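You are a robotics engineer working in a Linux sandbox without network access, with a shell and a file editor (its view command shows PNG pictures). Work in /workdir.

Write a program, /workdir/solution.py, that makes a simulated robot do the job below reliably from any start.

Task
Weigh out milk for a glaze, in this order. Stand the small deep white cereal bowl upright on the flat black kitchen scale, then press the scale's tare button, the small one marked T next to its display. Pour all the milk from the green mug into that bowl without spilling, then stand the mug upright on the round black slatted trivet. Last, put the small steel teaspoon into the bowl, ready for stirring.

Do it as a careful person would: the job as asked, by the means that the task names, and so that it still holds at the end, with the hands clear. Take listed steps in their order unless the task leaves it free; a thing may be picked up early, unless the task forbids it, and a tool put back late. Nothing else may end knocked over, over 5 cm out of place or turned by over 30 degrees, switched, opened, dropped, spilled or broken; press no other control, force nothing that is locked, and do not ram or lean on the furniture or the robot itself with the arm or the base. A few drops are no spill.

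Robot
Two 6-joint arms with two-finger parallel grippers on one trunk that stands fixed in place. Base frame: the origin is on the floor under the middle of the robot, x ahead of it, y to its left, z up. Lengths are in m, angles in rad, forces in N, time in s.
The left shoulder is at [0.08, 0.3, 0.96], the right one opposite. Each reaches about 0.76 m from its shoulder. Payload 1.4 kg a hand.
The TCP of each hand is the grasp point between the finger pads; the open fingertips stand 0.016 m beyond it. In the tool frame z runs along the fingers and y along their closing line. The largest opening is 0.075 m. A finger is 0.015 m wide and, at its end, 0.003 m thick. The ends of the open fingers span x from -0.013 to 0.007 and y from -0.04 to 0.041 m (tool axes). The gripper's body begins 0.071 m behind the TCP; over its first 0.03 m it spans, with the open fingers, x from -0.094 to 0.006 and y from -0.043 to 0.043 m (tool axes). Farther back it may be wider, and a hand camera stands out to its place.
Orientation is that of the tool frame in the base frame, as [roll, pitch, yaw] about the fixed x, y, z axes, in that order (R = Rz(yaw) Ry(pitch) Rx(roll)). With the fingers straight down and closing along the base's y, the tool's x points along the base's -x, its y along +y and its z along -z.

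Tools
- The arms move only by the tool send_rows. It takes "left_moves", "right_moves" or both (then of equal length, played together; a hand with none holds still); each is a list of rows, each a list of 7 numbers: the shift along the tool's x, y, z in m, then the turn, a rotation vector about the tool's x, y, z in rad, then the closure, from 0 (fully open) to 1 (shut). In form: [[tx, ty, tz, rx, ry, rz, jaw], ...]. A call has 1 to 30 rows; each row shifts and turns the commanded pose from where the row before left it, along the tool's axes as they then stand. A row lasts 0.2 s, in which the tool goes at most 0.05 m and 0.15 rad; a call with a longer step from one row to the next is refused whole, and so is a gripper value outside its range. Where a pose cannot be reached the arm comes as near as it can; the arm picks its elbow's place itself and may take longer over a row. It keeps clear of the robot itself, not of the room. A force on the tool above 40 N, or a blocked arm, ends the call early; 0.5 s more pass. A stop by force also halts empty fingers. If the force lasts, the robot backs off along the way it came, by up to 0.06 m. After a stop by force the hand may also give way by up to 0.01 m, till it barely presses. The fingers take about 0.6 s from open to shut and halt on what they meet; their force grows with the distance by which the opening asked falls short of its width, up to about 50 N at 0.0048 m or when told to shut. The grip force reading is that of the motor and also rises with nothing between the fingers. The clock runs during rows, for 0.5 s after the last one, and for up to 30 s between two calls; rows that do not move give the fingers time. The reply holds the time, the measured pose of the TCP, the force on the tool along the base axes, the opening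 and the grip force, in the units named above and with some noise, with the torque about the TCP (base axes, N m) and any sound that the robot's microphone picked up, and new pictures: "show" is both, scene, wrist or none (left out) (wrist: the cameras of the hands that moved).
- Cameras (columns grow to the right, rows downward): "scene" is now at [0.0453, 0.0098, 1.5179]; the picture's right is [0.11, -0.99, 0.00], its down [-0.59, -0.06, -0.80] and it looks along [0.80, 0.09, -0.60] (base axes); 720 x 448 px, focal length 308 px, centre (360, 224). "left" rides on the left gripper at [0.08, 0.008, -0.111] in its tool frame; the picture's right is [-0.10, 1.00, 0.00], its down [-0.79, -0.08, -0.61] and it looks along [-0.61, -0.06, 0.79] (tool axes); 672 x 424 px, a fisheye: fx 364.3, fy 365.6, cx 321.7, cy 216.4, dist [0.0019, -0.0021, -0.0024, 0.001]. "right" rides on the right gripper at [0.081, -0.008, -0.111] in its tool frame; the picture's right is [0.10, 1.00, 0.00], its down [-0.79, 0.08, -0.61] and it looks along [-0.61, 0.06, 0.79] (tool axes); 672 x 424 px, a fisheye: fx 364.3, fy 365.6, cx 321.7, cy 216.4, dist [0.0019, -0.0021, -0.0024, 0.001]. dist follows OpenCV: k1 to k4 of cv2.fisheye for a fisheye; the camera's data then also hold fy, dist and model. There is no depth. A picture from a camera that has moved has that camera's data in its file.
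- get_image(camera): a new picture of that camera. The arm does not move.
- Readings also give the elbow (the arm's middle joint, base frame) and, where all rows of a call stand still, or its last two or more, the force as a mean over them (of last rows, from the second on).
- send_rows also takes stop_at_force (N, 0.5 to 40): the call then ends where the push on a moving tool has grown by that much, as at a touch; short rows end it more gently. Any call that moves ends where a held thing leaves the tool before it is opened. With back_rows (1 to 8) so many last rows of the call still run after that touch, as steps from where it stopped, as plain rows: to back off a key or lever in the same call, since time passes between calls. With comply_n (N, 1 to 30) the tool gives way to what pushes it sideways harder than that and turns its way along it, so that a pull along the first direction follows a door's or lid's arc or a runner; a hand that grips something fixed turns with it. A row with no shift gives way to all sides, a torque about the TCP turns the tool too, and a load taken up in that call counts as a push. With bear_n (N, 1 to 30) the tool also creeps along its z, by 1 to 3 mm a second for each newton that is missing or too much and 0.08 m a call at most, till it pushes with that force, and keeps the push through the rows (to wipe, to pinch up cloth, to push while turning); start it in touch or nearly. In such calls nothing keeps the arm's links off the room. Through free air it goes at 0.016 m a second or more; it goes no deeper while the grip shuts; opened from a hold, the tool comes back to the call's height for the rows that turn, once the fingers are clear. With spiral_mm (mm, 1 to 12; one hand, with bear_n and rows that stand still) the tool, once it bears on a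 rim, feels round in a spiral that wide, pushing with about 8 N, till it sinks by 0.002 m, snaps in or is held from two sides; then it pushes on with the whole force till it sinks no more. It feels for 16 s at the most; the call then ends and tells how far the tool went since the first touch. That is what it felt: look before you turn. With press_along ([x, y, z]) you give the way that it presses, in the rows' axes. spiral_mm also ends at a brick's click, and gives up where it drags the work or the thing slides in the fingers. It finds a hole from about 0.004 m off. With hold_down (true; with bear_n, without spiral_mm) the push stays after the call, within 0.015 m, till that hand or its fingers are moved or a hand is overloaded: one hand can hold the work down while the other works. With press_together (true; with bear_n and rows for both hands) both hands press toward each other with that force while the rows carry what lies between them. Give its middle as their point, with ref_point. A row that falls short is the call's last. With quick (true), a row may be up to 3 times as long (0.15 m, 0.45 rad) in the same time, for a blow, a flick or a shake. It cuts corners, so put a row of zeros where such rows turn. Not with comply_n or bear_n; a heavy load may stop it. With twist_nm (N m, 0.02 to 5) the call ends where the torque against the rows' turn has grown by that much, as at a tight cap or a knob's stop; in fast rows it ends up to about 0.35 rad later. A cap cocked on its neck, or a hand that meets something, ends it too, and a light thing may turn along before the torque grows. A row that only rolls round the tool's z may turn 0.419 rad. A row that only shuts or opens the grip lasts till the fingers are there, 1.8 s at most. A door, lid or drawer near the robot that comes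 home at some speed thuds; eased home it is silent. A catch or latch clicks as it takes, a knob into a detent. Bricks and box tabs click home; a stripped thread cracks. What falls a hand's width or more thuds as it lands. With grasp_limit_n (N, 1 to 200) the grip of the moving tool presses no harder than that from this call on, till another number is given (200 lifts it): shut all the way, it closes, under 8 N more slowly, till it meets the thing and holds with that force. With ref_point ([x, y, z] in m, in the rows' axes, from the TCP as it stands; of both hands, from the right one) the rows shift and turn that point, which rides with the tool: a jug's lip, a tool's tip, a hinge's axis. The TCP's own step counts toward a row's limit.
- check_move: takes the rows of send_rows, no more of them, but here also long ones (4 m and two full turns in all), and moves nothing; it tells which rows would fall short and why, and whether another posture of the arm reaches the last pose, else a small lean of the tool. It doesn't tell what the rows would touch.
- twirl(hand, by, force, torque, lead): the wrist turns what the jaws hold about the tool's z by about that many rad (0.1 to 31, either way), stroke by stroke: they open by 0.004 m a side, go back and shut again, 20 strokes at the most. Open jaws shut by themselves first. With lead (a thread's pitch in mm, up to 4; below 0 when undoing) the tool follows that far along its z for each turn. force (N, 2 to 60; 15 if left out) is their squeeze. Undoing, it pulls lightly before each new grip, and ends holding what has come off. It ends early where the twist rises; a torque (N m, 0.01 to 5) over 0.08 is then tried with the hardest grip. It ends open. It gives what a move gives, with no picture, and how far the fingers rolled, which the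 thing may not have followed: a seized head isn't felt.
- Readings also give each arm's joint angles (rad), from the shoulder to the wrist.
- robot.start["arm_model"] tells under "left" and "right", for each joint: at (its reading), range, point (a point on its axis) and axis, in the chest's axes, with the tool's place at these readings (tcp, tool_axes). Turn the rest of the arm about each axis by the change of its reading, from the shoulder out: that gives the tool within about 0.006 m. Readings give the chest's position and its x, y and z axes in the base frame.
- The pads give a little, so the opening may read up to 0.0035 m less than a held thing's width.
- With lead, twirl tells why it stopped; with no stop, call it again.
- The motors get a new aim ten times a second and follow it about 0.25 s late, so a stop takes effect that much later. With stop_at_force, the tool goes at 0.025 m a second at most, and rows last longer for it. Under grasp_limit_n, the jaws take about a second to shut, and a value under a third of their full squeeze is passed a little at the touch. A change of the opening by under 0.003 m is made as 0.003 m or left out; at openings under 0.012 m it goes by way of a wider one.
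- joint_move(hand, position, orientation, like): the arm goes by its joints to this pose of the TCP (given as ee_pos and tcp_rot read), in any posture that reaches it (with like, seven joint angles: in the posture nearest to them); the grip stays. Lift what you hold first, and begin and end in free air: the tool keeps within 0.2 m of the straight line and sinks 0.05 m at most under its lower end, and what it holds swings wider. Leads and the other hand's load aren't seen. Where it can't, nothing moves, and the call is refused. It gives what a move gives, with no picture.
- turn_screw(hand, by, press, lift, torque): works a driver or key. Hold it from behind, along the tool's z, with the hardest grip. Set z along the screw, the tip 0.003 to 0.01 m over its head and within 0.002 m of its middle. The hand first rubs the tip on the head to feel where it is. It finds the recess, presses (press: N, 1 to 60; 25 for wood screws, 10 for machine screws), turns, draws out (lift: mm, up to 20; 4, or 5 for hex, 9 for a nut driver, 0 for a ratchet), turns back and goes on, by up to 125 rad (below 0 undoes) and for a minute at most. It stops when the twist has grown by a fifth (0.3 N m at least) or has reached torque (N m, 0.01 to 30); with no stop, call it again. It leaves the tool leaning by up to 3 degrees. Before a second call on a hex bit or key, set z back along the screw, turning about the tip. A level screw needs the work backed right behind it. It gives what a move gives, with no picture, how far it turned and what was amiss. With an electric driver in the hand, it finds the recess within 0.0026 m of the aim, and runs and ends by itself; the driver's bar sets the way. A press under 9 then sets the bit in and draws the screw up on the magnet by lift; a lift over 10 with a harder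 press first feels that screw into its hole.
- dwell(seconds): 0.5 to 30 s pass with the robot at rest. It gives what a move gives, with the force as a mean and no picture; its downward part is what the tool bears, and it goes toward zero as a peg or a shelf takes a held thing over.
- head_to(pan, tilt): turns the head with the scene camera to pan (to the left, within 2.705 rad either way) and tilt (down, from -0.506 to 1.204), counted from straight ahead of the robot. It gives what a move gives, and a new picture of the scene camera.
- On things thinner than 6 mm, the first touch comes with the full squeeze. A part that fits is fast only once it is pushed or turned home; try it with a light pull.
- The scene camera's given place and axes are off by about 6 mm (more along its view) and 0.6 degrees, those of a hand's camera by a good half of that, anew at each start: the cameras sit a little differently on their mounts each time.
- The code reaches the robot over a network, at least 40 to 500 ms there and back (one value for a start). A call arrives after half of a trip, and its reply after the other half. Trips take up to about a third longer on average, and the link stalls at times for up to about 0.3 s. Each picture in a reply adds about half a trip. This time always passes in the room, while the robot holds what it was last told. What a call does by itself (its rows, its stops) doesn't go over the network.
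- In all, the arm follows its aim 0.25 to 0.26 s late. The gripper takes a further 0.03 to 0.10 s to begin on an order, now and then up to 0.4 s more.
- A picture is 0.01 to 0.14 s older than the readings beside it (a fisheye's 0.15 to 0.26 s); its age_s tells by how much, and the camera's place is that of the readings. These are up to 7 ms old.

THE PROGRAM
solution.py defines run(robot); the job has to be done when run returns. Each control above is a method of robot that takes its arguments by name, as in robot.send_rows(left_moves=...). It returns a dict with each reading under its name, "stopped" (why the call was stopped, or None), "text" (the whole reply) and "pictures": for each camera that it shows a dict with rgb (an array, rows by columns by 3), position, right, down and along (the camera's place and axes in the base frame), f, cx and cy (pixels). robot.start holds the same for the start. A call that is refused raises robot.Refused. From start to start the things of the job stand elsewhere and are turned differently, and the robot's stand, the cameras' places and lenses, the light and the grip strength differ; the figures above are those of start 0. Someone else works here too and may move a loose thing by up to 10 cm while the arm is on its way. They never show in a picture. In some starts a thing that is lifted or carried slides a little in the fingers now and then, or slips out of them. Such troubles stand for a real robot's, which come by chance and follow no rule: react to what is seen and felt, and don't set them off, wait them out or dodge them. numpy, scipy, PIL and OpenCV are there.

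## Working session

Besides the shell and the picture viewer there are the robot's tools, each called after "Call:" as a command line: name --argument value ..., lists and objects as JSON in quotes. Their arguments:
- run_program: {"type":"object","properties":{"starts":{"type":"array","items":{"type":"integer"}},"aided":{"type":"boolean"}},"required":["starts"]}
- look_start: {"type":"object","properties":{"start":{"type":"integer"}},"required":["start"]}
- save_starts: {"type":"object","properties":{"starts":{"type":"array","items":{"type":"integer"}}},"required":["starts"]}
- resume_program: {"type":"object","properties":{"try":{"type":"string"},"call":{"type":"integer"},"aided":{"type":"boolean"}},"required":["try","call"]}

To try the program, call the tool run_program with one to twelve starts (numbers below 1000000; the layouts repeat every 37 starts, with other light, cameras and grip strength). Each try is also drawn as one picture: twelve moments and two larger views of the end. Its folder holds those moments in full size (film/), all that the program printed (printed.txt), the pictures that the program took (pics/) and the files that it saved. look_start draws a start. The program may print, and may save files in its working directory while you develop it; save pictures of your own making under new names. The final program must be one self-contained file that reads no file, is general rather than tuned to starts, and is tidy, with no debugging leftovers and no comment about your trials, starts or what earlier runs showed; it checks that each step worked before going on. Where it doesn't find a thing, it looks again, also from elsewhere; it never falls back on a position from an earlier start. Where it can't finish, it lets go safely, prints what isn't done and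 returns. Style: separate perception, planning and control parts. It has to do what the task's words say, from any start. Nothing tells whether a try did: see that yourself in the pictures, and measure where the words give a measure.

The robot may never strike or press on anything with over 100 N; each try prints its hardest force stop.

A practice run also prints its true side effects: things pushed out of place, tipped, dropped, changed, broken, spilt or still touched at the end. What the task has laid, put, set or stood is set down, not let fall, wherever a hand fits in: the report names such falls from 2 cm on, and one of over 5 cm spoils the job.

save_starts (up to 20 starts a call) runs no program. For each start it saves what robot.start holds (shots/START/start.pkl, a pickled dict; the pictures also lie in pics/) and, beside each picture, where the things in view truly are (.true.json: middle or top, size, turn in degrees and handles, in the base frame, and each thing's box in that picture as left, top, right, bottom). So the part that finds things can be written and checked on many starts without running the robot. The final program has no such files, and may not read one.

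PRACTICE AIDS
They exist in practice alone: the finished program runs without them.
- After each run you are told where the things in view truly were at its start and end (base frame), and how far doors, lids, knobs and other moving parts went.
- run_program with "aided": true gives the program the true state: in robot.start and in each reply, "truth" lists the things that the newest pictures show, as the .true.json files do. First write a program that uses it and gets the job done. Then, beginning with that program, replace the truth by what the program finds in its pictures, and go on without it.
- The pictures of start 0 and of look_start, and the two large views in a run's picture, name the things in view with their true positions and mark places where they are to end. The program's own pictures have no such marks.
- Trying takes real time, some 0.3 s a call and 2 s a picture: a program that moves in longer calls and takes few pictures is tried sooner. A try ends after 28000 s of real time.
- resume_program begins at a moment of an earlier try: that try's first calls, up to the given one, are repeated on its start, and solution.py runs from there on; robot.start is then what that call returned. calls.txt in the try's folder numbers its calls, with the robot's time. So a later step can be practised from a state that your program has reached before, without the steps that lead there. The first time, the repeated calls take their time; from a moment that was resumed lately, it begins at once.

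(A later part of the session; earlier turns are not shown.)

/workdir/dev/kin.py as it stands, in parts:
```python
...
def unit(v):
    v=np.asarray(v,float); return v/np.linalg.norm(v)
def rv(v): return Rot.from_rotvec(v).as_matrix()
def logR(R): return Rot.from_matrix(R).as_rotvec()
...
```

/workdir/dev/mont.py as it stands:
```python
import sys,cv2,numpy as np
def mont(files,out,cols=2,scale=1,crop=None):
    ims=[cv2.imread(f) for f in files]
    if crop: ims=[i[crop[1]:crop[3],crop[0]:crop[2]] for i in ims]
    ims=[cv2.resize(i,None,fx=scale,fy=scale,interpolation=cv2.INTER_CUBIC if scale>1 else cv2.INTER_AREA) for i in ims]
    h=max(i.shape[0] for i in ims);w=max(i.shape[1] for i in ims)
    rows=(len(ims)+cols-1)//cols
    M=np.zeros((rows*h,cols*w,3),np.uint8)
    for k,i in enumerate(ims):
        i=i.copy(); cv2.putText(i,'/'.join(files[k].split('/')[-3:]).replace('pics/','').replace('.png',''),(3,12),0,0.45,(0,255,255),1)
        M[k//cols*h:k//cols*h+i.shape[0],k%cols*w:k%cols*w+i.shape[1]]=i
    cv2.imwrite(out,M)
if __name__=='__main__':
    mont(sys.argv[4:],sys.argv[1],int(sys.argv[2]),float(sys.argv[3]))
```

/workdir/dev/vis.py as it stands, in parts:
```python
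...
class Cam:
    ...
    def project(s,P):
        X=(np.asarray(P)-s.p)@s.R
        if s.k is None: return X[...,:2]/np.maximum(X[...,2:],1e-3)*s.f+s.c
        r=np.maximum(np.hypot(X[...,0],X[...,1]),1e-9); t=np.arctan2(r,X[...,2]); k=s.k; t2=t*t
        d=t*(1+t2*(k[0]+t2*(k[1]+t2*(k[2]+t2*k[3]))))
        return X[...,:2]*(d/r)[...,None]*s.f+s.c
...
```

View /tmp/m.png

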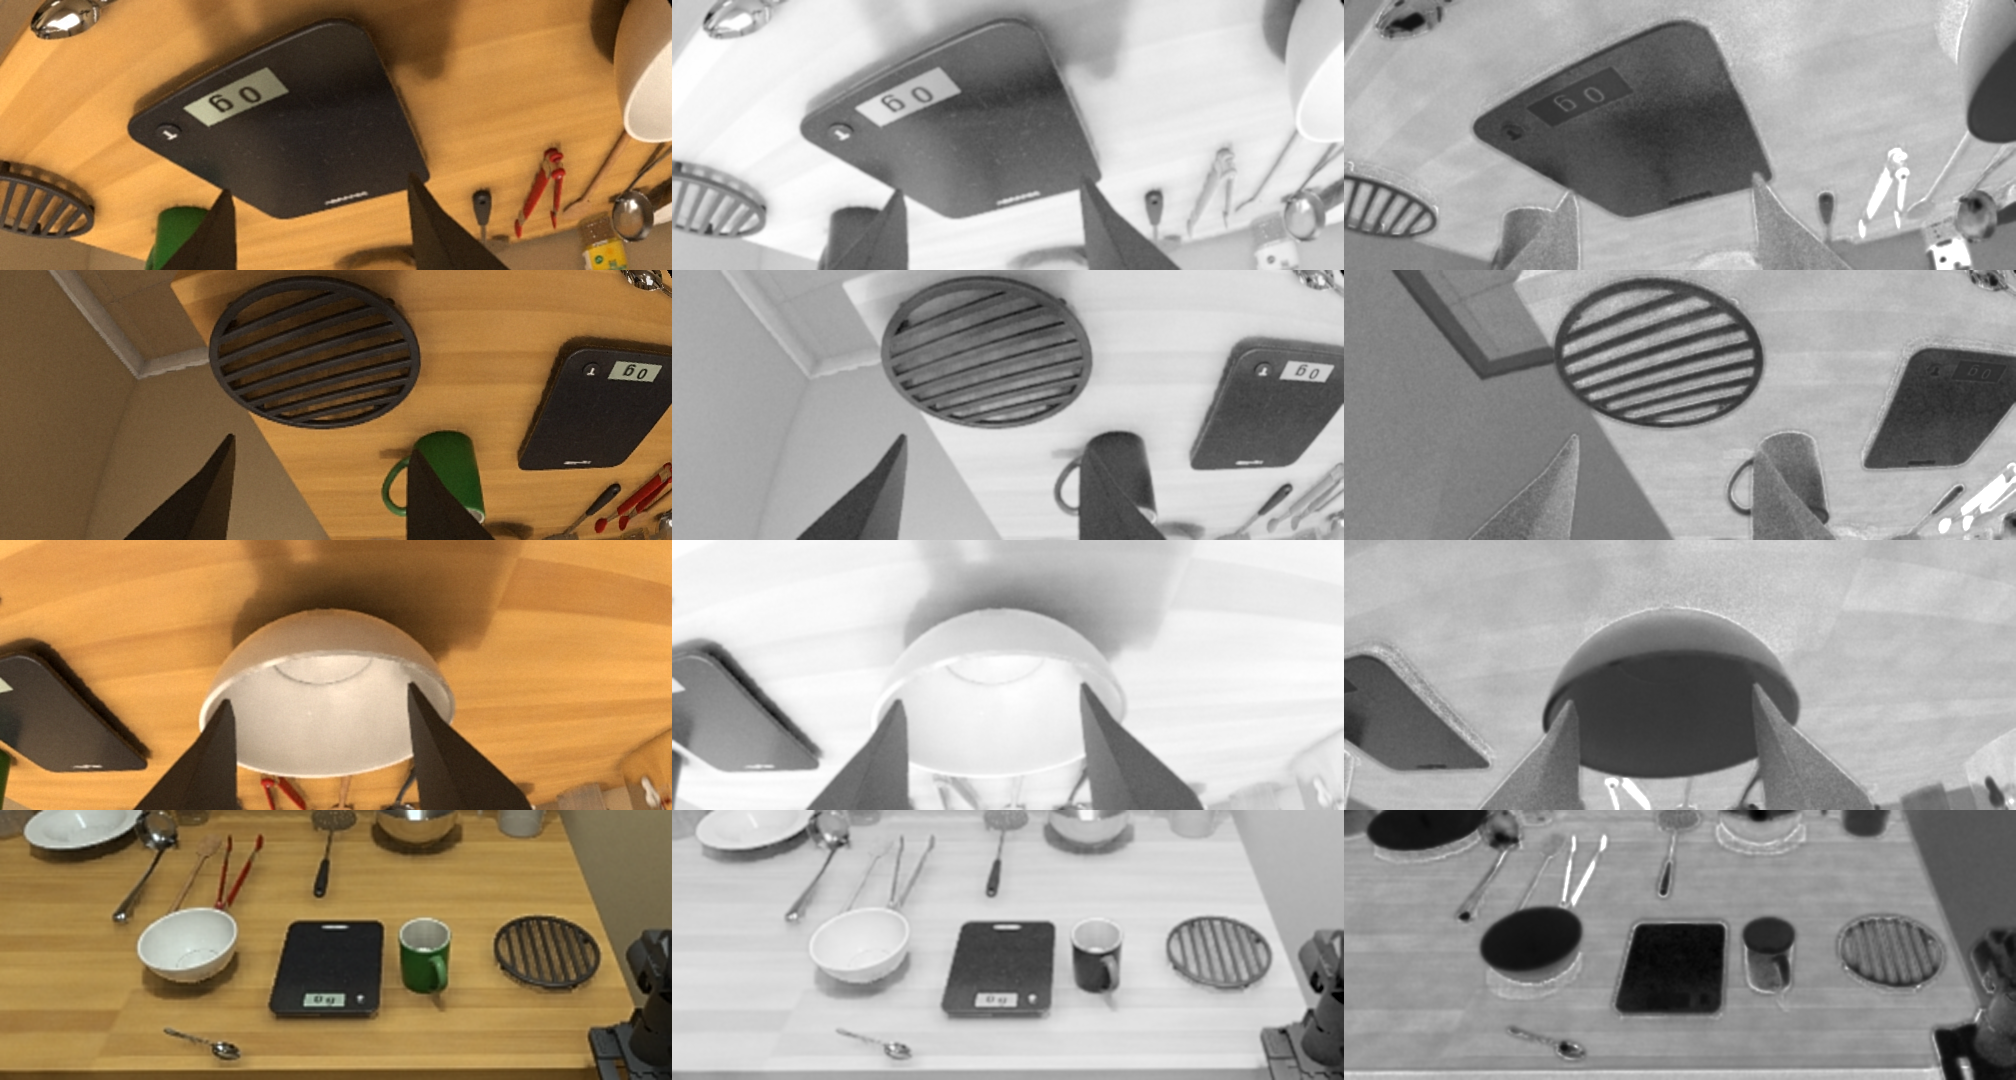

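```bash
cd /workdir; cat >> dev/vis.py <<'E'

TZ=0.88
def Rz(a): return rv([0,0,a])
def circle(r,z,n=72,a0=0,a1=2*np.pi):
    a=np.linspace(a0,a1,n,endpoint=False); return np.column_stack([r*np.cos(a),r*np.sin(a),np.full(n,z)])
def resample(P,n):
    P=np.vstack([P,P[:1]]); s=np.r_[0,np.cumsum(np.linalg.norm(np.diff(P,axis=0),axis=1))]; t=(np.arange(n)+.5)/n*s[-1]
    return np.column_stack([np.interp(t,s,P[:,i]) for i in range(3)])
def rrect(w,d,r,z,c=(0,0)):
    return np.vstack([circle(r,z,7,k*np.pi/2,(k+7/6)*np.pi/2)+[c[0]+sx*(w/2-r),c[1]+sy*(d/2-r),0] for k,(sx,sy) in enumerate([(1,1),(-1,1),(-1,-1),(1,-1)])])
def hull(P,eye,n):
    z=unit(P.mean(0)-eye); x=unit(np.cross(z,[.01,.02,1])); y=np.cross(z,x); X=P-eye
    uv=np.column_stack([X@x,X@y])/(X@z)[:,None]
    return resample(P[cv2.convexHull(uv.astype(np.float32),returnPoints=False)[:,0]],n)
SH=dict(sw=.17,sd=.22,sr=.015,sz0=.014,dw=.062,dd=.028,dy=-.085,mr=.039,mr0=.038,mh=.093,br=.075,bh=.066,tr=.09,tz=.014)
def contours(name,eye,S=SH):
    if name=='kitchen scale':
        return [(hull(np.vstack([rrect(S['sw'],S['sd'],S['sr'],z) for z in(S['sz0'],.018)]),eye,90),'grey'),(resample(rrect(S['dw'],S['dd'],.0005,.018,(0,S['dy'])),32),'bright')]
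    if name=='trivet':
        return [(hull(np.vstack([circle(S['tr']-.004+.004*np.cos(a),S['tz']+.004*np.sin(a)) for a in np.radians([-90,-45,0,45,90])]),eye,70),'grey')]
    if name=='cereal bowl':
        return [(hull(np.vstack([circle(S['br']-.002+.002*np.cos(a),S['bh']+.002*np.sin(a)) for a in np.radians([-45,0,45,90])]),eye,70),'white')]
    if name=='mug':
        a=np.arctan2(eye[1],eye[0]); h=np.arccos(S['mr']/np.hypot(eye[0],eye[1]))
        lo=circle(S['mr0'],.002,21,a-h,a+h*1.1); hi=circle(S['mr'],S['mh'],21,a+h,a-h*1.1)
        return [(resample(np.vstack([lo,hi]),80),'green')]
def channels(rgb):
    x=cv2.GaussianBlur(rgb.astype(np.float32),(0,0),.8); R,G,B=x[...,0],x[...,1],x[...,2]
    return dict(rgb=x,grey=np.log((B+12)/(R+12))-.15*np.log(R+15),white=np.log((B+12)/(R+12))+.5*np.log(B+15),green=2*np.log((G+12)/(R+12))-.3*np.log(R+15),bright=.6*np.log(G+15))
FINGER=np.array([[.003,0,.018],[-.009,0,.016],[.003,.003,.018],[-.009,.003,.016],[.004,0,-.07],[.004,.026,-.07],[.004,.026,-.054],[-.06,0,-.06],[-.06,.02,-.06]])
def hand_mask(cam,p,R,opening):
    m=np.zeros(cam.rgb.shape[:2],np.uint8)
    for sg in(1,-1):
        P=(FINGER+[0,opening/2,0])*[1,sg,1]; P=np.vstack([P]+[(P[:,None]*t+P[None]*(1-t)).reshape(-1,3) for t in(.25,.5)])
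        cv2.fillConvexPoly(m,cv2.convexHull(cam.project(P@R.T+p).astype(np.int32)),1)
    m[335:]=1
    return cv2.dilate(m,np.ones((13,13),np.uint8))
def samp(im,uv):
    return cv2.remap(im,uv[...,0].astype(np.float32),uv[...,1].astype(np.float32),cv2.INTER_LINEAR,borderMode=cv2.BORDER_REPLICATE)
def normals(uv):
    t=np.roll(uv,-1,0)-np.roll(uv,1,0); n=np.column_stack([t[:,1],-t[:,0]]); n/=np.linalg.norm(n,axis=1,keepdims=True)+1e-9
    return n if np.sum(n*(uv-uv.mean(0)))>0 else -n
def find_edges(ch,name,uv,n,reach,free):
    s=np.arange(-reach-4,reach+4.01,.5); pts=uv[:,None]+n[:,None]*s[:,None]
    v=samp(ch[name],pts); ok=samp(free,pts)>.99
    st=v[:,4:-12]-v[:,12:-4]; st=np.where(ok[:,4:-12]&ok[:,12:-4],st,0)
    sc=s[8:-8]; k=np.argmax(st*(1-.3*(sc/reach)**2),1); i=np.arange(len(uv)); strength=st[i,k]
    col=samp(ch['rgb'],pts)[i[:,None],k[:,None]+np.arange(2,15)]
    d=col[:,0]-col[:,-1]; al=np.einsum('nkc,nc->nk',col-col[:,-1:],d)/(np.sum(d*d,1)[:,None]+1e-6)
    off=(np.clip(al,0,1).sum(1)-6.5)*.5
    return uv+n*(sc[k]+off)[:,None],(strength>.2)&ok[:,len(s)//2]
def free_mask(cam,mask=None):
    f=np.ones(cam.rgb.shape[:2],np.float32)
    if mask is not None: f[mask>0]=0
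    f[:2]=0;f[-2:]=0;f[:,:2]=0;f[:,-2:]=0
    return f
def true_pose(t):
    a=np.radians(t['yaw']); c=np.array([*t['centre'][:2],t['foot_top_z'][0]])
    if t['name']=='mug': c=c-0.019*np.array([np.cos(a),np.sin(a),0])
    return c,Rz(a)
def tcp(r,a): return np.array(r[a+'_ee_pos']),Rot.from_euler('xyz',r[a+'_tcp_rot']).as_matrix()
E
cat > dev/calib.py <<'E'
import sys,pickle; sys.path.insert(0,'/workdir/dev')
from vis import *
from scipy.optimize import least_squares
NAMES=['kitchen scale','trivet','cereal bowl','mug']
def moved(cam,p,x): 
    Q=rv(x[:3]); return cam.moved(p+Q@(cam.p-p)+x[3:6],Q@cam.R)
def world(objs,cam,S=SH):
    return [(P@R.T+c,k) for n,(c,R) in objs.items() for P,k in contours(n,R.T@(cam.p-c),S)]
def fit(r,a,objs,S=SH):
    cam=Cam(r['pictures'][a]); p,R=tcp(r,a); ch=channels(cam.rgb); free=free_mask(cam,hand_mask(cam,p,R,r[a+'_opening']))
    W=world(objs,cam,S); best=(-1,)
    for ax in np.radians(np.arange(-7,7.1,1)):
      for ay in np.radians(np.arange(-7,7.1,1)):
        x=np.r_[cam.R@[ax,ay,0],0,0,0]; c=moved(cam,p,x); sc=0
        for P,k in W:
            uv=c.project(P); n=normals(uv); pts=np.stack([uv-5*n,uv+5*n],1); v=samp(ch[k],pts); sc+=(np.clip(v[:,0]-v[:,1],-.5,.5)*(samp(free,pts).min(1)>.99)).sum()
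        if sc>best[0]: best=(sc,x)
    x=best[1]
    for reach in(14,10,6,3,3):
        c=moved(cam,p,x); W=world(objs,c,S); obs=[]
        for P,k in W:
            uv=c.project(P); n=normals(uv); e,ok=find_edges(ch,k,uv,n,reach,free); obs.append((P,n,e,ok))
        P,n,e,ok=[np.concatenate(v) for v in zip(*obs)]
        f=lambda x: np.r_[np.sum((moved(cam,p,x).project(P[ok])-e[ok])*n[ok],1),x[:3]/.1,x[3:]/.02]
        s=least_squares(f,x,loss='cauchy',f_scale=reach/4,x_scale=.01); x=s.x
    return x,cam,p,R,obs,s.fun[:-6]
if __name__=='__main__':
    L=pickle.load(open(sys.argv[1]+'/log.pkl','rb')); T={t['name']:t for t in L[0][2]['truth']}
    objs={n:true_pose(T[n]) for n in NAMES}; out=[]
    for i,(nm,k,r) in enumerate(L[1:],1):
        for a in('left','right'):
            if a in r.get('pictures',{}):
                x,cam,p,R,obs,res=fit(r,a,objs); out.append((i,a,x,cam,p,R,obs,r[a+'_joint angles']))
                print(i,a[0],'rot',np.degrees(x[:3]).round(1),'t',(x[3:]*1000).round(1),'| tool rot',np.degrees(R.T@x[:3]).round(1),'t',(R.T@x[3:]*1000).round(1),len(res),np.median(abs(res)).round(2),np.delete(r[a+'_joint angles'],2).round(1))
                im=cam.rgb[...,::-1].copy(); c=moved(cam,p,x)
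                for P,n,e,ok in obs:
                    for u in c.project(P): cv2.circle(im,tuple(np.round(np.clip(u,-1e4,1e4)).astype(int).tolist()),1,(0,0,255),-1)
                cv2.imwrite(f'/tmp/fit_{i}.png',im)
    pickle.dump((objs,out),open(sys.argv[1]+'/fits.pkl','wb'))
E
python3 dev/calib.py runs/004_start4; python3 dev/mont.py /tmp/m.png 3 1 /tmp/fit_{6,16,19,34,38,45}.png
```

```text
4 l rot [1.9 0.3 1.5] t [-6.4 10.5  6.2] | tool rot [-0.7  2.4  0.2] t [  4.9   2.4 -12.7] 207 0.59 [ 0.3  0.1  1.7  0.5  1.4 -0.9]
5 l rot [-3.3 -0.1  0.7] t [ 4.   8.6 -3.8] | tool rot [-1.2  2.  -2.5] t [-6.3 -2.8  7.5] 53 0.54 [0.  0.1 1.6 0.7 1.9 1.9]
7 l rot [ 1.8 -0.1  1.2] t [0.8 5.8 7. ] | tool rot [0.8 2.1 0.1] t [ 5.1  3.2 -6.9] 240 0.43 [ 0.3  0.3  1.3  0.8  1.4 -1.7]
8 l rot [ 1.3 -0.8  0.4] t [-4.9  0.5 -8.3] | tool rot [-0.8 -1.2  0.7] t [7.6 5.3 2.6] 223 0.5 [0.3 0.4 1.2 0.8 1.6 0.8]
9 l rot [ 1.2 -0.1  0.9] t [-3.3  3.1 -2.6] | tool rot [-1.   1.1 -0.1] t [ 5.1 -1.4  0.1] 130 0.33 [-0.1  0.4  1.1  1.1  1.4 -1. ]
10 l rot [1.9 0.7 0.8] t [ 1.2 11.2  5.5] | tool rot [0.3 2.2 0.1] t [ 6.1  6.2 -9.1] 209 0.54 [ 0.2  0.4  1.3  0.7  1.1 -1.1]
11 l rot [ 1.1 -0.9  0.2] t [-5.1  5.4 -6.1] | tool rot [-1.2 -0.4  0.7] t [9.1 3.3 0.2] 251 0.83 [0.4 0.6 0.8 1.1 1.6 0. ]
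12 l rot [0.6 0.8 1. ] t [-1.9  7.3  4.8] | tool rot [ 0.9  1.  -0.4] t [ 6.1  1.6 -6.4] 227 0.44 [-0.3 -0.2  2.   0.5  1.1 -1.9]
13 l rot [3.  0.1 0.7] t [-0.4  1.4  8.9] | tool rot [0.5 2.8 1.3] t [ 0.8  5.1 -7.3] 170 0.84 [ 0.5  0.7  0.8  1.   1.8 -1.2]
14 l rot [3.  0.1 0.9] t [-4.1 -0.3  6. ] | tool rot [-1.2  2.7  0.9] t [-1.7 -0.9 -7. ] 210 0.71 [ 0.4  0.7  0.6  1.2  1.6 -0.7]
15 l rot [-1.9 -0.   0.6] t [  1.    4.  -11.2] | tool rot [ 0.1  1.4 -1.4] t [-3.6  4.8 10.3] 46 0.26 [-0.3  0.4  1.   1.3  1.4  1.2]
16 l rot [ 1.9 -0.2  1.4] t [-5.8  2.9 -1.5] | tool rot [-2.1  1.1  0.1] t [ 5.5 -1.7 -3.3] 267 0.68 [ 0.3  0.5  1.1  0.8  1.3 -0.3]
17 l rot [ 1.3 -0.8  0.3] t [-5.8  2.8 -5.9] | tool rot [-1.4 -0.5  0.7] t [8.6 1.2 0.7] 275 0.65 [0.5 0.4 1.1 1.  1.7 0.2]
18 l rot [ 0.6 -0.1  0.5] t [ 5.6  1.2 -2.9] | tool rot [-0.3  0.7 -0. ] t [-0.6  2.6  5.8] 94 0.57 [ 0.2  0.3  1.3  0.9  1.9 -1.1]
19 l rot [ 1.3 -0.3  0.5] t [-4.8 -1.  -7.7] | tool rot [-1.1 -0.6  0.6] t [8.4 3.  2.3] 278 0.58 [0.2 0.1 1.6 0.6 1.4 0.5]
33 r rot [ 1.3  0.6 -2.7] t [-8.4  2.5 -8.8] | tool rot [1.7 0.7 2.4] t [11.9  1.5 -3.1] 92 0.23 [0.4 0.4 1.3 0.5 2.  0.3]
34 r rot [-1.9  2.3 -3. ] t [-3.2 -7.7 -3.1] | tool rot [-2.8  1.8  2.6] t [ 3.1  7.8 -3. ] 129 0.52 [ 0.4  0.5  1.1  0.8  1.3 -1.8]
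35 r rot [ 0.4  1.  -1.8] t [-3.8 -2.  -2.3] | tool rot [0.8 1.1 1.6] t [ 3.9 -2.9  0.6] 215 0.55 [0.2 0.4 1.  1.2 1.8 0.4]
36 r rot [ 1.   1.6 -1.9] t [-4.2 -5.1 -6. ] | tool rot [-0.5  1.7  2. ] t [8.9 0.5 1. ] 184 0.5 [ 0.4  0.7  0.8  0.9  1.9 -0.4]
37 r rot [ 0.   2.4 -2.3] t [ -5.5  -1.7 -10.7] | tool rot [0.8 1.8 2.6] t [11.6  2.3  2.5] 259 0.82 [ 0.4  0.6  1.1  0.6  1.3 -0.2]
38 r rot [ 0.7  0.3 -1.5] t [-2.7 -5.2 -4.1] | tool rot [0.8 0.6 1.5] t [ 3.7 -5.8  2. ] 251 0.47 [ 0.4 -0.1  1.8  0.7  2.1  0.5]
39 r rot [ 1.2  2.2 -1.7] t [-3.3  0.6 -6.3] | tool rot [1.5 1.2 2.4] t [ 6.2 -3.4  1.3] 140 0.31 [0.1 0.2 1.6 0.4 1.5 0.6]
40 r rot [ 0.4  1.7 -2.2] t [ -3.8  -3.4 -10.6] | tool rot [1.1 1.4 2.1] t [11.5 -1.5  2. ] 251 0.68 [0.5 0.5 1.3 0.4 1.6 0. ]
41 r rot [ 0.1  1.7 -2.6] t [-4.7 -1.4 -1.8] | tool rot [0.9 1.6 2.4] t [ 5.1 -0.8 -0.6] 243 0.64 [0.2 0.5 1.  1.2 1.6 0. ]
42 r rot [ 1.6  1.9 -2.4] t [-5.8 -2.4 -9.4] | tool rot [0.8 1.5 3. ] t [11.2 -1.1  0.5] 216 0.58 [ 0.2  0.4  1.4  0.5  1.6 -0. ]
43 r rot [-0.4  2.5 -3. ] t [-7.  -5.5 -8.6] | tool rot [0.9 1.8 3.4] t [12.1  2.7 -0.3] 224 0.65 [ 0.3  0.8  0.6  1.   1.1 -0.5]
44 r rot [ 1.5  1.5 -2.1] t [-6.  -0.9 -5. ] | tool rot [0.1 1.5 2.6] t [ 7.8 -0.9  0.3] 250 0.42 [-0.   0.1  1.5  0.9  1.6 -0. ]
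45 r rot [ 1.5  4.  -2.1] t [ 0.2 -1.9 -9.5] | tool rot [-2.3  0.4  4.1] t [2.3 8.7 3.6] 312 0.42 [-0.1  0.2  1.7  0.3  0.9 -1.9]
46 r rot [ 0.8  0.9 -1.5] t [-3.3 -8.3 -6.5] | tool rot [ 0.6 -0.4  1.8] t [-6.  -9.2 -0.1] 180 0.66 [0.6 0.6 1.1 0.7 1.7 1.7]
47 r rot [ 1.9  2.1 -2.1] t [-2.8  0.4 -7.1] | tool rot [0.3 1.7 3.1] t [7.3 0.9 2.2] 301 0.49 [-0.1 -0.3  2.2  0.4  1.4 -0.2][ WARN:0@0.007] global loadsave.cpp:275 findDecoder imread_('/tmp/fit_6.png'): can't open/read file: check file path/integrity
Traceback (most recent call last):
  File "/workdir/dev/mont.py", line 14, in <module>
    mont(sys.argv[4:],sys.argv[1],int(sys.argv[2]),float(sys.argv[3]))
    ~~~~^^^^^^^^^^^^^^^^^^^^^^^^^^^^^^^^^^^^^^^^^^^^^^^^^^^^^^^^^^^^^^
  File "/workdir/dev/mont.py", line 5, in mont
    ims=[cv2.resize(i,None,fx=scale,fy=scale,interpolation=cv2.INTER_CUBIC if scale>1 else cv2.INTER_AREA) for i in ims]
         ~~~~~~~~~~^^^^^^^^^^^^^^^^^^^^^^^^^^^^^^^^^^^^^^^^^^^^^^^^^^^^^^^^^^^^^^^^^^^^^^^^^^^^^^^^^^^^^^^
cv2.error: OpenCV(4.12.0) /io/opencv/modules/imgproc/src/resize.cpp:4208: error: (-215:Assertion failed) !ssize.empty() in function 'resize'
```

View /tmp/m.png

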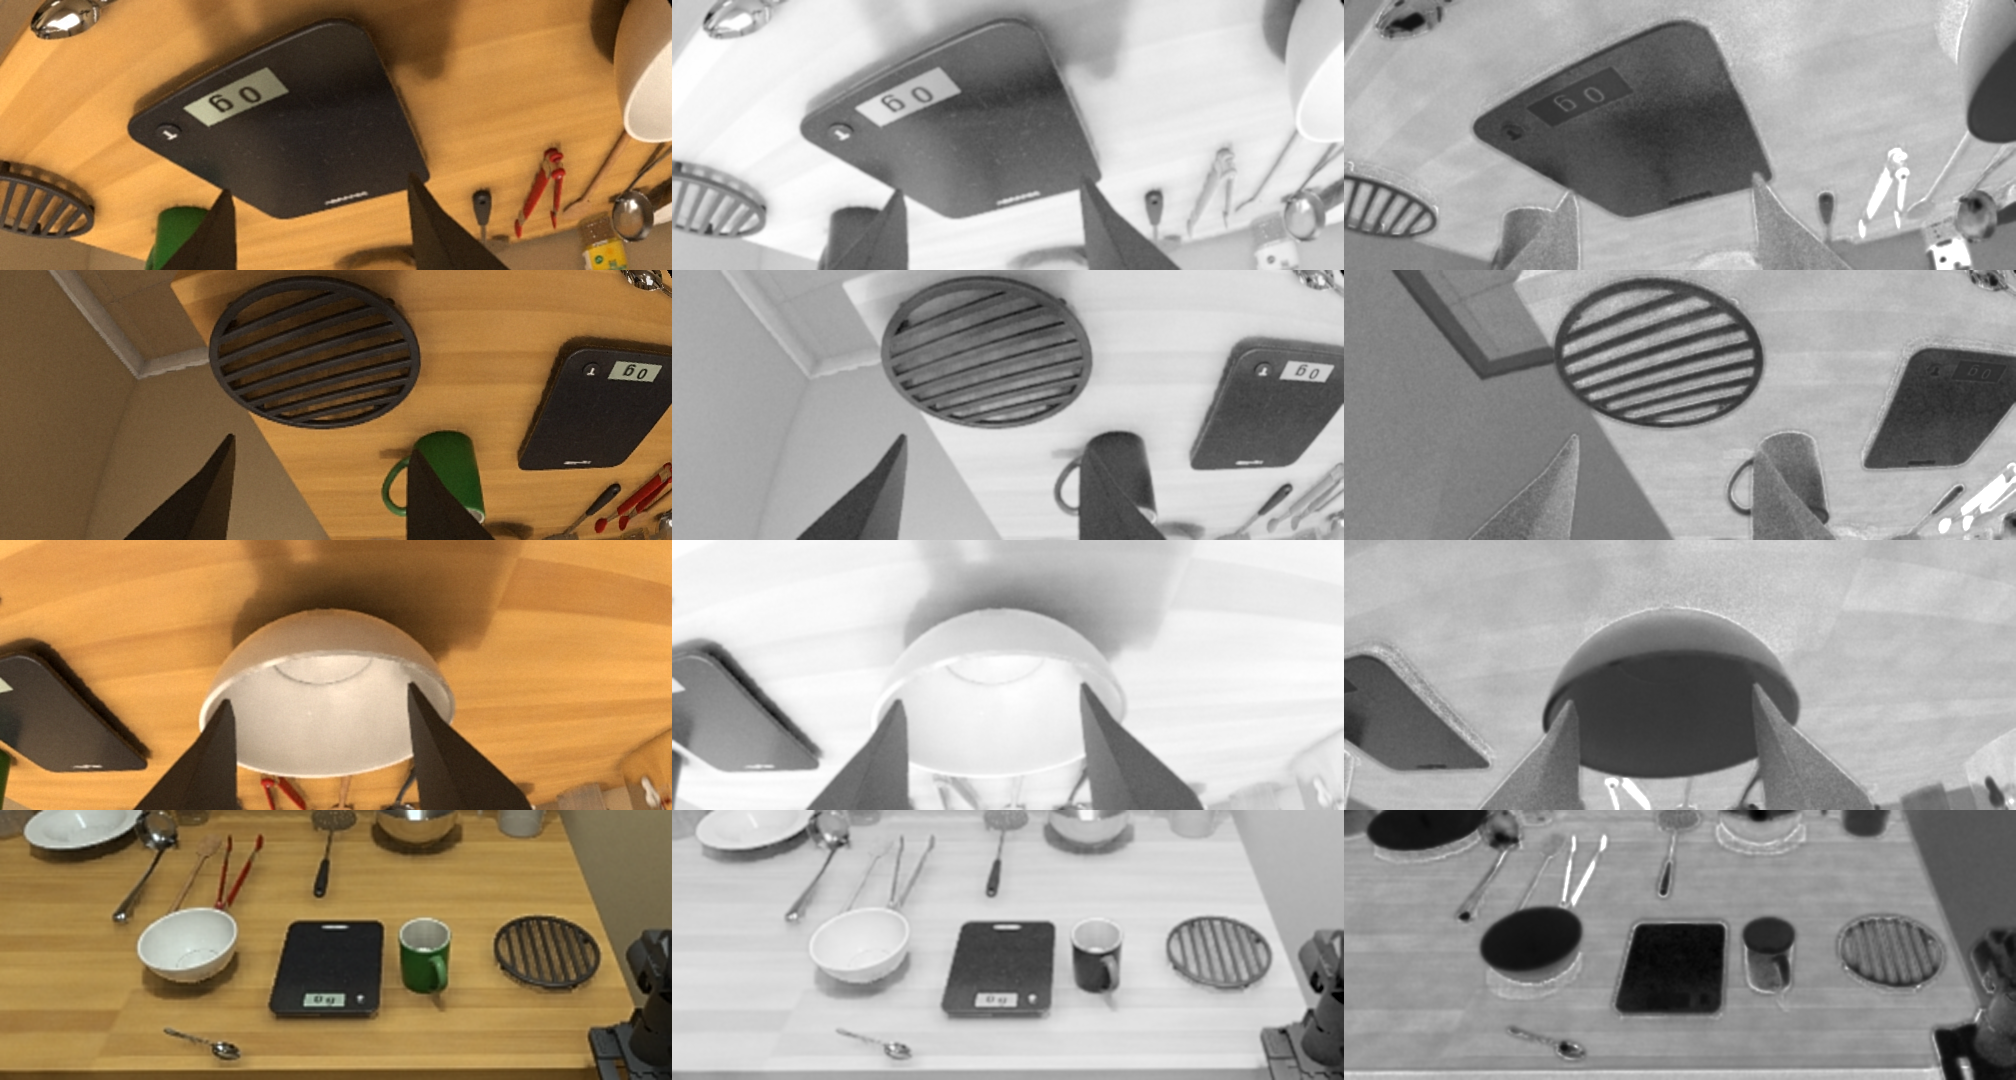

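```bash
cd /workdir; cat > dev/ba.py <<'E'
import sys,pickle; sys.path.insert(0,'/workdir/dev')
from calib import *
objs,out=pickle.load(open(sys.argv[1]+'/fits.pkl','rb')); L=pickle.load(open(sys.argv[1]+'/log.pkl','rb'))
out=[o for o in out if sum(b[3].sum() for b in o[6])>120]
keys=list(SH); s0=np.array([SH[k] for k in keys]); sig=np.array([.0005,.0005,.01,.003,.01,.01,.01,.002,.003,.002,.002,.002,.002,.002])
X=np.array([o[2] for o in out]); g=np.zeros(len(keys)+9)
def mk(g):
    S=dict(zip(keys,s0+g[:len(keys)])); o={}; d=g[len(keys):]
    for j,(n,(c,R)) in enumerate(objs.items()): o[n]=(c+[d[2*j],d[2*j+1],0],R@Rz(d[8]*10) if j==0 else R)
    return S,o
gs=np.r_[sig,[.0006]*8,.0006]
prep=[]
for o in out:
    i,a,x,cam,p,R=o[:6]; prep.append((channels(cam.rgb),free_mask(cam,hand_mask(cam,p,R,L[i][2][a+'_opening']))))
for it in range(7):
    N=len(g)+6*len(out); H=np.zeros((N,N)); b=np.zeros(N); allr=[]
    for v,o in enumerate(out):
        cam,p=o[3],o[4]; S,ob=mk(g); c=moved(cam,p,X[v]); W=world(ob,c,S); n=[];e=[];ok=[];uv=[]
        for P,k in W:
            u=c.project(P); nn=normals(u); ee,oo=find_edges(prep[v][0],k,u,nn,5 if it<3 else 3,prep[v][1]); n.append(nn);e.append(ee);ok.append(oo);uv.append(u)
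        n,e,ok,uv=map(np.concatenate,(n,e,ok,uv)); r=np.sum((uv-e)*n,1); w=ok/(1+(r/.7)**2); allr.append(r[ok]); J=np.zeros((len(r),N)); P0=np.vstack([P for P,k in W])
        for j in range(len(g)):
            gg=g.copy(); gg[j]+=2e-4; S2,o2=mk(gg); J[:,j]=np.sum((c.project(np.vstack([P for P,k in world(o2,c,S2)]))-uv)*n,1)/2e-4
        J[np.abs(J).max(1)>6000]=0
        for j in range(6):
            x=X[v].copy(); x[j]+=1e-5; J[:,len(g)+6*v+j]=np.sum((moved(cam,p,x).project(P0)-uv)*n,1)/1e-5
        H+=J.T@(J*w[:,None])/4; b+=J.T@(w*r)/4
    pr=np.r_[gs,np.tile([.1]*3+[.02]*3,len(out))]; z=np.r_[g,X.ravel()]; d=-np.linalg.solve(H+np.diag(pr**-2.),b+z/pr**2); g+=d[:len(g)]; X+=d[len(g):].reshape(-1,6)
    print(it,np.median(abs(np.concatenate(allr))).round(3))
print({k:round(float(v),4) for k,v in mk(g)[0].items()},(g[len(keys):]*1000).round(1))
res=[]
for v,o in enumerate(out):
    i,a,_,cam,p,R=o[:6]; x=X[v]; res.append((i,a,x,np.delete(o[7],2),cam,p,R))
    print(i,a[0],'rot',np.degrees(x[:3]).round(1),'t',(x[3:]*1000).round(1),'| tool',np.degrees(R.T@x[:3]).round(1),(R.T@x[3:]*1000).round(1),np.delete(o[7],2).round(1))
pickle.dump((mk(g),res),open(sys.argv[1]+'/ba.pkl','wb'))
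E
python3 dev/ba.py runs/004_start4
```

```text
0 0.614
1 0.345
2 0.28
3 0.248
4 0.241
5 0.24
6 0.241
{'sw': 0.1686, 'sd': 0.2194, 'sr': 0.02, 'sz0': 0.016, 'dw': 0.0604, 'dd': 0.0249, 'dy': -0.0856, 'mr': 0.0394, 'mr0': 0.0356, 'mh': 0.0956, 'br': 0.075, 'bh': 0.0686, 'tr': 0.0902, 'tz': 0.0148} [ 0.3  0.4  0.  -0.2 -0.4  0.8  0.1 -1.  -0. ]
4 l rot [ 1.4 -0.2  1.1] t [-1.7  7.2  0.2] | tool [-0.9  1.6  0.3] [ 5.7  1.7 -4.4] [ 0.3  0.1  1.7  0.5  1.4 -0.9]
7 l rot [ 1.4 -0.4  1. ] t [1.7 4.6 3.1] | tool [0.3 1.7 0.2] [ 4.8  1.7 -3. ] [ 0.3  0.3  1.3  0.8  1.4 -1.7]
8 l rot [ 1.3 -0.1  0.5] t [-5.4 -0.4 -3.5] | tool [-1.1 -0.6  0.5] [ 5.8  2.5 -1. ] [0.3 0.4 1.2 0.8 1.6 0.8]
9 l rot [1.4 0.  0.6] t [-3.6  4.2  0.7] | tool [-0.9  1.2  0.2] [ 4.7  0.2 -3. ] [-0.1  0.4  1.1  1.1  1.4 -1. ]
10 l rot [ 1.4 -0.   0.9] t [1.3 7.3 0.1] | tool [-0.3  1.6  0.2] [ 6.   2.8 -3.3] [ 0.2  0.4  1.3  0.7  1.1 -1.1]
11 l rot [ 1.5 -0.2  0.6] t [-4.5  3.3 -1.8] | tool [-1.5  0.4  0.5] [ 5.2  1.5 -2.2] [0.4 0.6 0.8 1.1 1.6 0. ]
12 l rot [0.7 0.4 0.9] t [-1.5  6.2  4.5] | tool [ 0.5  1.1 -0.2] [ 5.2  1.8 -5.6] [-0.3 -0.2  2.   0.5  1.1 -1.9]
13 l rot [ 1.8 -0.7  0.5] t [-0.   3.3  3. ] | tool [-0.4  1.8  0.7] [ 3.1  1.5 -2.8] [ 0.5  0.7  0.8  1.   1.8 -1.2]
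14 l rot [ 1.8 -0.3  0.5] t [-2.3  2.4  1. ] | tool [-1.1  1.4  0.7] [ 2.2 -0.2 -2.6] [ 0.4  0.7  0.6  1.2  1.6 -0.7]
16 l rot [ 1.6 -0.1  0.9] t [-2.8  4.4 -2.5] | tool [-1.6  1.   0.3] [ 5.3  1.5 -1.8] [ 0.3  0.5  1.1  0.8  1.3 -0.3]
17 l rot [ 1.6 -0.4  0.6] t [-5.3  1.7 -2.8] | tool [-1.6  0.   0.6] [ 6.1  0.2 -1.3] [0.5 0.4 1.1 1.  1.7 0.2]
19 l rot [ 1.4 -0.   0.4] t [-6.  -0.9 -4. ] | tool [-1.3 -0.3  0.6] [ 7.   1.4 -1. ] [0.2 0.1 1.6 0.6 1.4 0.5]
34 r rot [-1.2  2.6 -2.9] t [-1.5 -8.7 -5.2] | tool [-2.6  1.3  3. ] [ 5.1  8.8 -1.2] [ 0.4  0.5  1.1  0.8  1.3 -1.8]
35 r rot [ 0.1  0.9 -2.2] t [-4.4 -0.5 -1.1] | tool [1.1 0.9 1.9] [ 4.1 -1.7 -0.9] [0.2 0.4 1.  1.2 1.8 0.4]
36 r rot [ 0.7  1.5 -2. ] t [-3.7 -5.1 -4. ] | tool [-0.1  1.8  1.8] [ 7.4 -0.6  0.1] [ 0.4  0.7  0.8  0.9  1.9 -0.4]
37 r rot [-0.1  3.  -2. ] t [-4.7 -3.4 -7. ] | tool [0.4 2.4 2.7] [ 9.1  0.4 -0.1] [ 0.4  0.6  1.1  0.6  1.3 -0.2]
38 r rot [ 0.5  0.3 -2. ] t [-3.7 -2.8 -2.6] | tool [1.2 0.4 1.6] [ 3.7 -3.8 -0.2] [ 0.4 -0.1  1.8  0.7  2.1  0.5]
39 r rot [ 1.5  2.  -1.9] t [-4.  -0.2 -5.1] | tool [1.3 0.9 2.6] [ 5.4 -3.6 -0.2] [0.1 0.2 1.6 0.4 1.5 0.6]
40 r rot [ 0.3  2.3 -2.1] t [-4.2 -4.8 -6.6] | tool [1.  1.9 2.2] [ 8.8 -2.6 -1. ] [0.5 0.5 1.3 0.4 1.6 0. ]
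41 r rot [ 0.1  1.6 -2.7] t [-5.2 -1.3 -0.3] | tool [0.9 1.6 2.5] [ 4.8 -0.7 -2.2] [0.2 0.5 1.  1.2 1.6 0. ]
42 r rot [ 1.3  2.2 -2.1] t [-3.7 -3.3 -6.4] | tool [0.7 1.9 2.6] [ 7.8 -2.4  0.2] [ 0.2  0.4  1.4  0.5  1.6 -0. ]
43 r rot [-0.5  3.3 -2.4] t [-3.8 -7.6 -5.5] | tool [0.1 2.3 3.4] [ 9.8 -1.1 -2.4] [ 0.3  0.8  0.6  1.   1.1 -0.5]
44 r rot [ 1.3  1.6 -2.4] t [-5.8  0.3 -2.9] | tool [0.4 1.6 2.7] [ 6.4  0.3 -1.2] [-0.   0.1  1.5  0.9  1.6 -0. ]
45 r rot [ 1.6  3.8 -2.1] t [-0.3 -2.8 -8. ] | tool [-2.1  0.4  4.1] [2.6 7.8 2. ] [-0.1  0.2  1.7  0.3  0.9 -1.9]
46 r rot [-0.3  1.2 -2.5] t [-1.6 -3.1 -5.6] | tool [ 1.3 -1.7  1.8] [-2.  -6.   1.8] [0.6 0.6 1.1 0.7 1.7 1.7]
47 r rot [ 2.   2.3 -2.1] t [-3.4 -0.5 -5.3] | tool [0.2 1.9 3.2] [6.3 0.1 0.5] [-0.1 -0.3  2.2  0.4  1.4 -0.2]
```

```bash
cd /workdir; cat > dev/ortho.py <<'E'
import sys,pickle; sys.path.insert(0,'/workdir/dev')
from calib import *
(S,ob),res=pickle.load(open('runs/004_start4/ba.pkl','rb'))
V={i:moved(cam,p,x) for i,a,x,q,cam,p,R in res}
def plane(c,o,ex,ey,xr,yr,k=5000):
    xs=np.arange(xr[0],xr[1],1/k); ys=np.arange(yr[1],yr[0],-1/k); P=o+xs[None,:,None]*ex+ys[:,None,None]*ey
    im=samp(c.rgb,c.project(P))[...,::-1].copy(); im=(255*(im/255.)**.7).astype(np.uint8)
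    for x in np.arange(np.ceil(xr[0]*100),xr[1]*100):
        u=int((x/100-xr[0])*k); im[:,u:u+1]=(im[:,u:u+1]*.5+np.array([127,0,0])).astype(np.uint8); cv2.putText(im,str(int(x)),(u+2,10),0,.35,(255,255,255))
    for y in np.arange(np.ceil(yr[0]*100),yr[1]*100):
        v=int((yr[1]-y/100)*k); im[v:v+1]=(im[v:v+1]*.5+np.array([127,0,0])).astype(np.uint8); cv2.putText(im,str(int(y)),(0,v-2),0,.35,(255,255,255))
    return im
if __name__=='__main__':
    c,R=ob['mug']; up=np.array([0,0,1.])
    for i in V: 
        d=R.T@(V[i].p-c); print(i,np.degrees(np.arctan2(d[1],d[0])).round(),d.round(2),V[i].project(c+[0,0,.05]).round(),end=' | ')
    ims=[plane(V[i],c,R[:,0],up,(-.05,.085),(-.01,.11),4000) for i in(36,42,44)]
    c,R=ob['kitchen scale']; ims2=[plane(V[19],c+[0,0,.018],R[:,0],R[:,1],(-.045,.09),(-.12,0),4000)]
    c,R=ob['cereal bowl']
    for i in(37,43):
        ex=unit(np.cross(up,V[i].p-c)); ims2.append(plane(V[i],c,ex,up,(-.045,.09),(-.02,.10),4000))
    cv2.imwrite('/tmp/m.png',np.vstack([np.hstack(ims),np.hstack(ims2)]))
E
python3 dev/ortho.py
cat > dev/errm.py <<'E'
import sys,pickle; sys.path.insert(0,'/workdir/dev')
from calib import *
(S,ob),res=pickle.load(open(sys.argv[1]+'/ba.pkl','rb'))
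def jac(a,q):
    p,R=fk(a,q); J=np.zeros((6,6))
    for j in range(6):
        qq=q.copy(); qq[j]+=1e-6; p2,R2=fk(a,qq); J[:,j]=np.r_[logR(R2@R.T),p2-p]/1e-6
    return J
for a in('left','right'):
  for mode in('joint+cam','joint+cam+grav','joint+cam+grav+base'):
    A=[];y=[]
    for i,aa,x,q,cam,p,R in res:
        if aa!=a: continue
        J=jac(a,q); M=np.zeros((6,6)); M[:3,:3]=R; M[3:,3:]=R; cols=[J,M]
        if 'grav' in mode: cols.append(J[:,1:5]*(-J[5,1:5]))
        if 'base' in mode: cols.append(np.eye(6))
        A.append(np.hstack(cols)); y.append(x)
    w=np.tile([1/.004]*3+[1/.001]*3,len(A)); A=np.vstack(A); y=np.concatenate(y); pr=np.array([.03]*6+[.03]*3+[.005]*3+[.1]*4+[.03]*3+[.005]*3)[:A.shape[1]]
    s=np.linalg.solve((A*w[:,None]).T@(A*w[:,None])+np.diag(pr**-2.),(A*w[:,None]).T@(y*w)); r=(y-A@s).reshape(-1,6)
    print(a,mode,'rms deg',np.degrees(r[:,:3].std(0)).round(2),'mm',(r[:,3:].std(0)*1000).round(1),'\n   q',np.degrees(s[:6]).round(1),'tool',np.degrees(s[6:9]).round(1),(s[9:12]*1000).round(1),s[12:].round(3))
E
echo; python3 dev/errm.py runs/004_start4
```

```text
4 -143.0 [-0.42 -0.31  0.19] [337. 164.] | 7 -155.0 [-0.43 -0.2   0.28] [432. 172.] | 8 -124.0 [-0.24 -0.35  0.21] [131.  57.] | 9 -152.0 [-0.59 -0.31  0.24] [243. 325.] | 10 -153.0 [-0.43 -0.22  0.21] [351. 155.] | 11 -134.0 [-0.32 -0.33  0.23] [196. 156.] | 12 -152.0 [-0.63 -0.34  0.25] [416. 236.] | 13 -145.0 [-0.31 -0.22  0.26] [405. 216.] | 14 -142.0 [-0.36 -0.27  0.26] [314. 214.] | 16 -141.0 [-0.36 -0.29  0.19] [278. 168.] | 17 -126.0 [-0.28 -0.38  0.21] [210. 193.] | 19 -128.0 [-0.31 -0.39  0.2 ] [166.  82.] | 34 -80.0 [ 0.03 -0.17  0.25] [ 355. -170.] | 35 -83.0 [ 0.05 -0.38  0.23] [446. 213.] | 36 -80.0 [ 0.05 -0.27  0.2 ] [317. 101.] | 37 -88.0 [ 0.01 -0.28  0.15] [93.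 93.] | 38 -86.0 [ 0.03 -0.46  0.18] [458. 153.] | 39 -83.0 [ 0.04 -0.33  0.17] [367.  86.] | 40 -98.0 [-0.05 -0.32  0.15] [120.  84.] | 41 -74.0 [ 0.1  -0.36  0.22] [372. 233.] | 42 -76.0 [ 0.08 -0.3   0.17] [339.  84.] | 43 -77.0 [ 0.05 -0.24  0.17] [73. 74.] | 44 -69.0 [ 0.16 -0.44  0.23] [440. 185.] | 45 -34.0 [ 0.28 -0.19  0.23] [326.  96.] | 46 -128.0 [-0.23 -0.3   0.23] [298. 277.] | 47 -69.0 [ 0.18 -0.48  0.14] [389. 166.] | 
left joint+cam rms deg [0.22 0.14 0.15] mm [0.8 1.1 1.2] 
   q [ 0.7  0.5 -0.1 -0.3  1.8 -0.1] tool [-0.2  0.3 -0.2] [ 4.7  1.8 -6.3] []
left joint+cam+grav rms deg [0.21 0.12 0.16] mm [0.8 1.1 1. ] 
   q [ 0.7 -0.1  1.  -0.7  1.8 -0.1] tool [-0.2  0.2 -0.2] [ 4.6  1.9 -5.9] [ 0.02  -0.045  0.058 -0.025]
left joint+cam+grav+base rms deg [0.09 0.09 0.15] mm [0.4 1.  0.9] 
   q [ 0.1  1.2  1.  -0.5  1.2  0. ] tool [-0.1  0.3 -0.3] [ 5.   2.3 -6.2] [-0.01  -0.046  0.057  0.038  0.006 -0.018 -0.006 -0.001 -0.004  0.005]
right joint+cam rms deg [0.31 0.14 0.17] mm [0.9 1.6 0.9] 
   q [ 0.1  0.7 -0.7  1.8  1.3  1.3] tool [-0.5  0.   1.2] [ 1.3  0.4 -1.6] []
right joint+cam+grav rms deg [0.3  0.14 0.17] mm [0.8 1.5 0.6] 
   q [ 0.   0.6 -1.3  1.5  1.2  1.3] tool [-0.5  0.1  1.2] [ 2.   0.5 -0.2] [-0.002  0.016  0.076  0.01 ]
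right joint+cam+grav+base rms deg [0.11 0.08 0.16] mm [0.7 1.  0.5] 
   q [0.3 0.1 1.2 1.7 1.  1.5] tool [-0.4  0.1  1.4] [ 1.9  0.1 -2.5] [ 0.003 -0.049  0.103  0.044 -0.002 -0.021 -0.002  0.007 -0.001  0.004]
```

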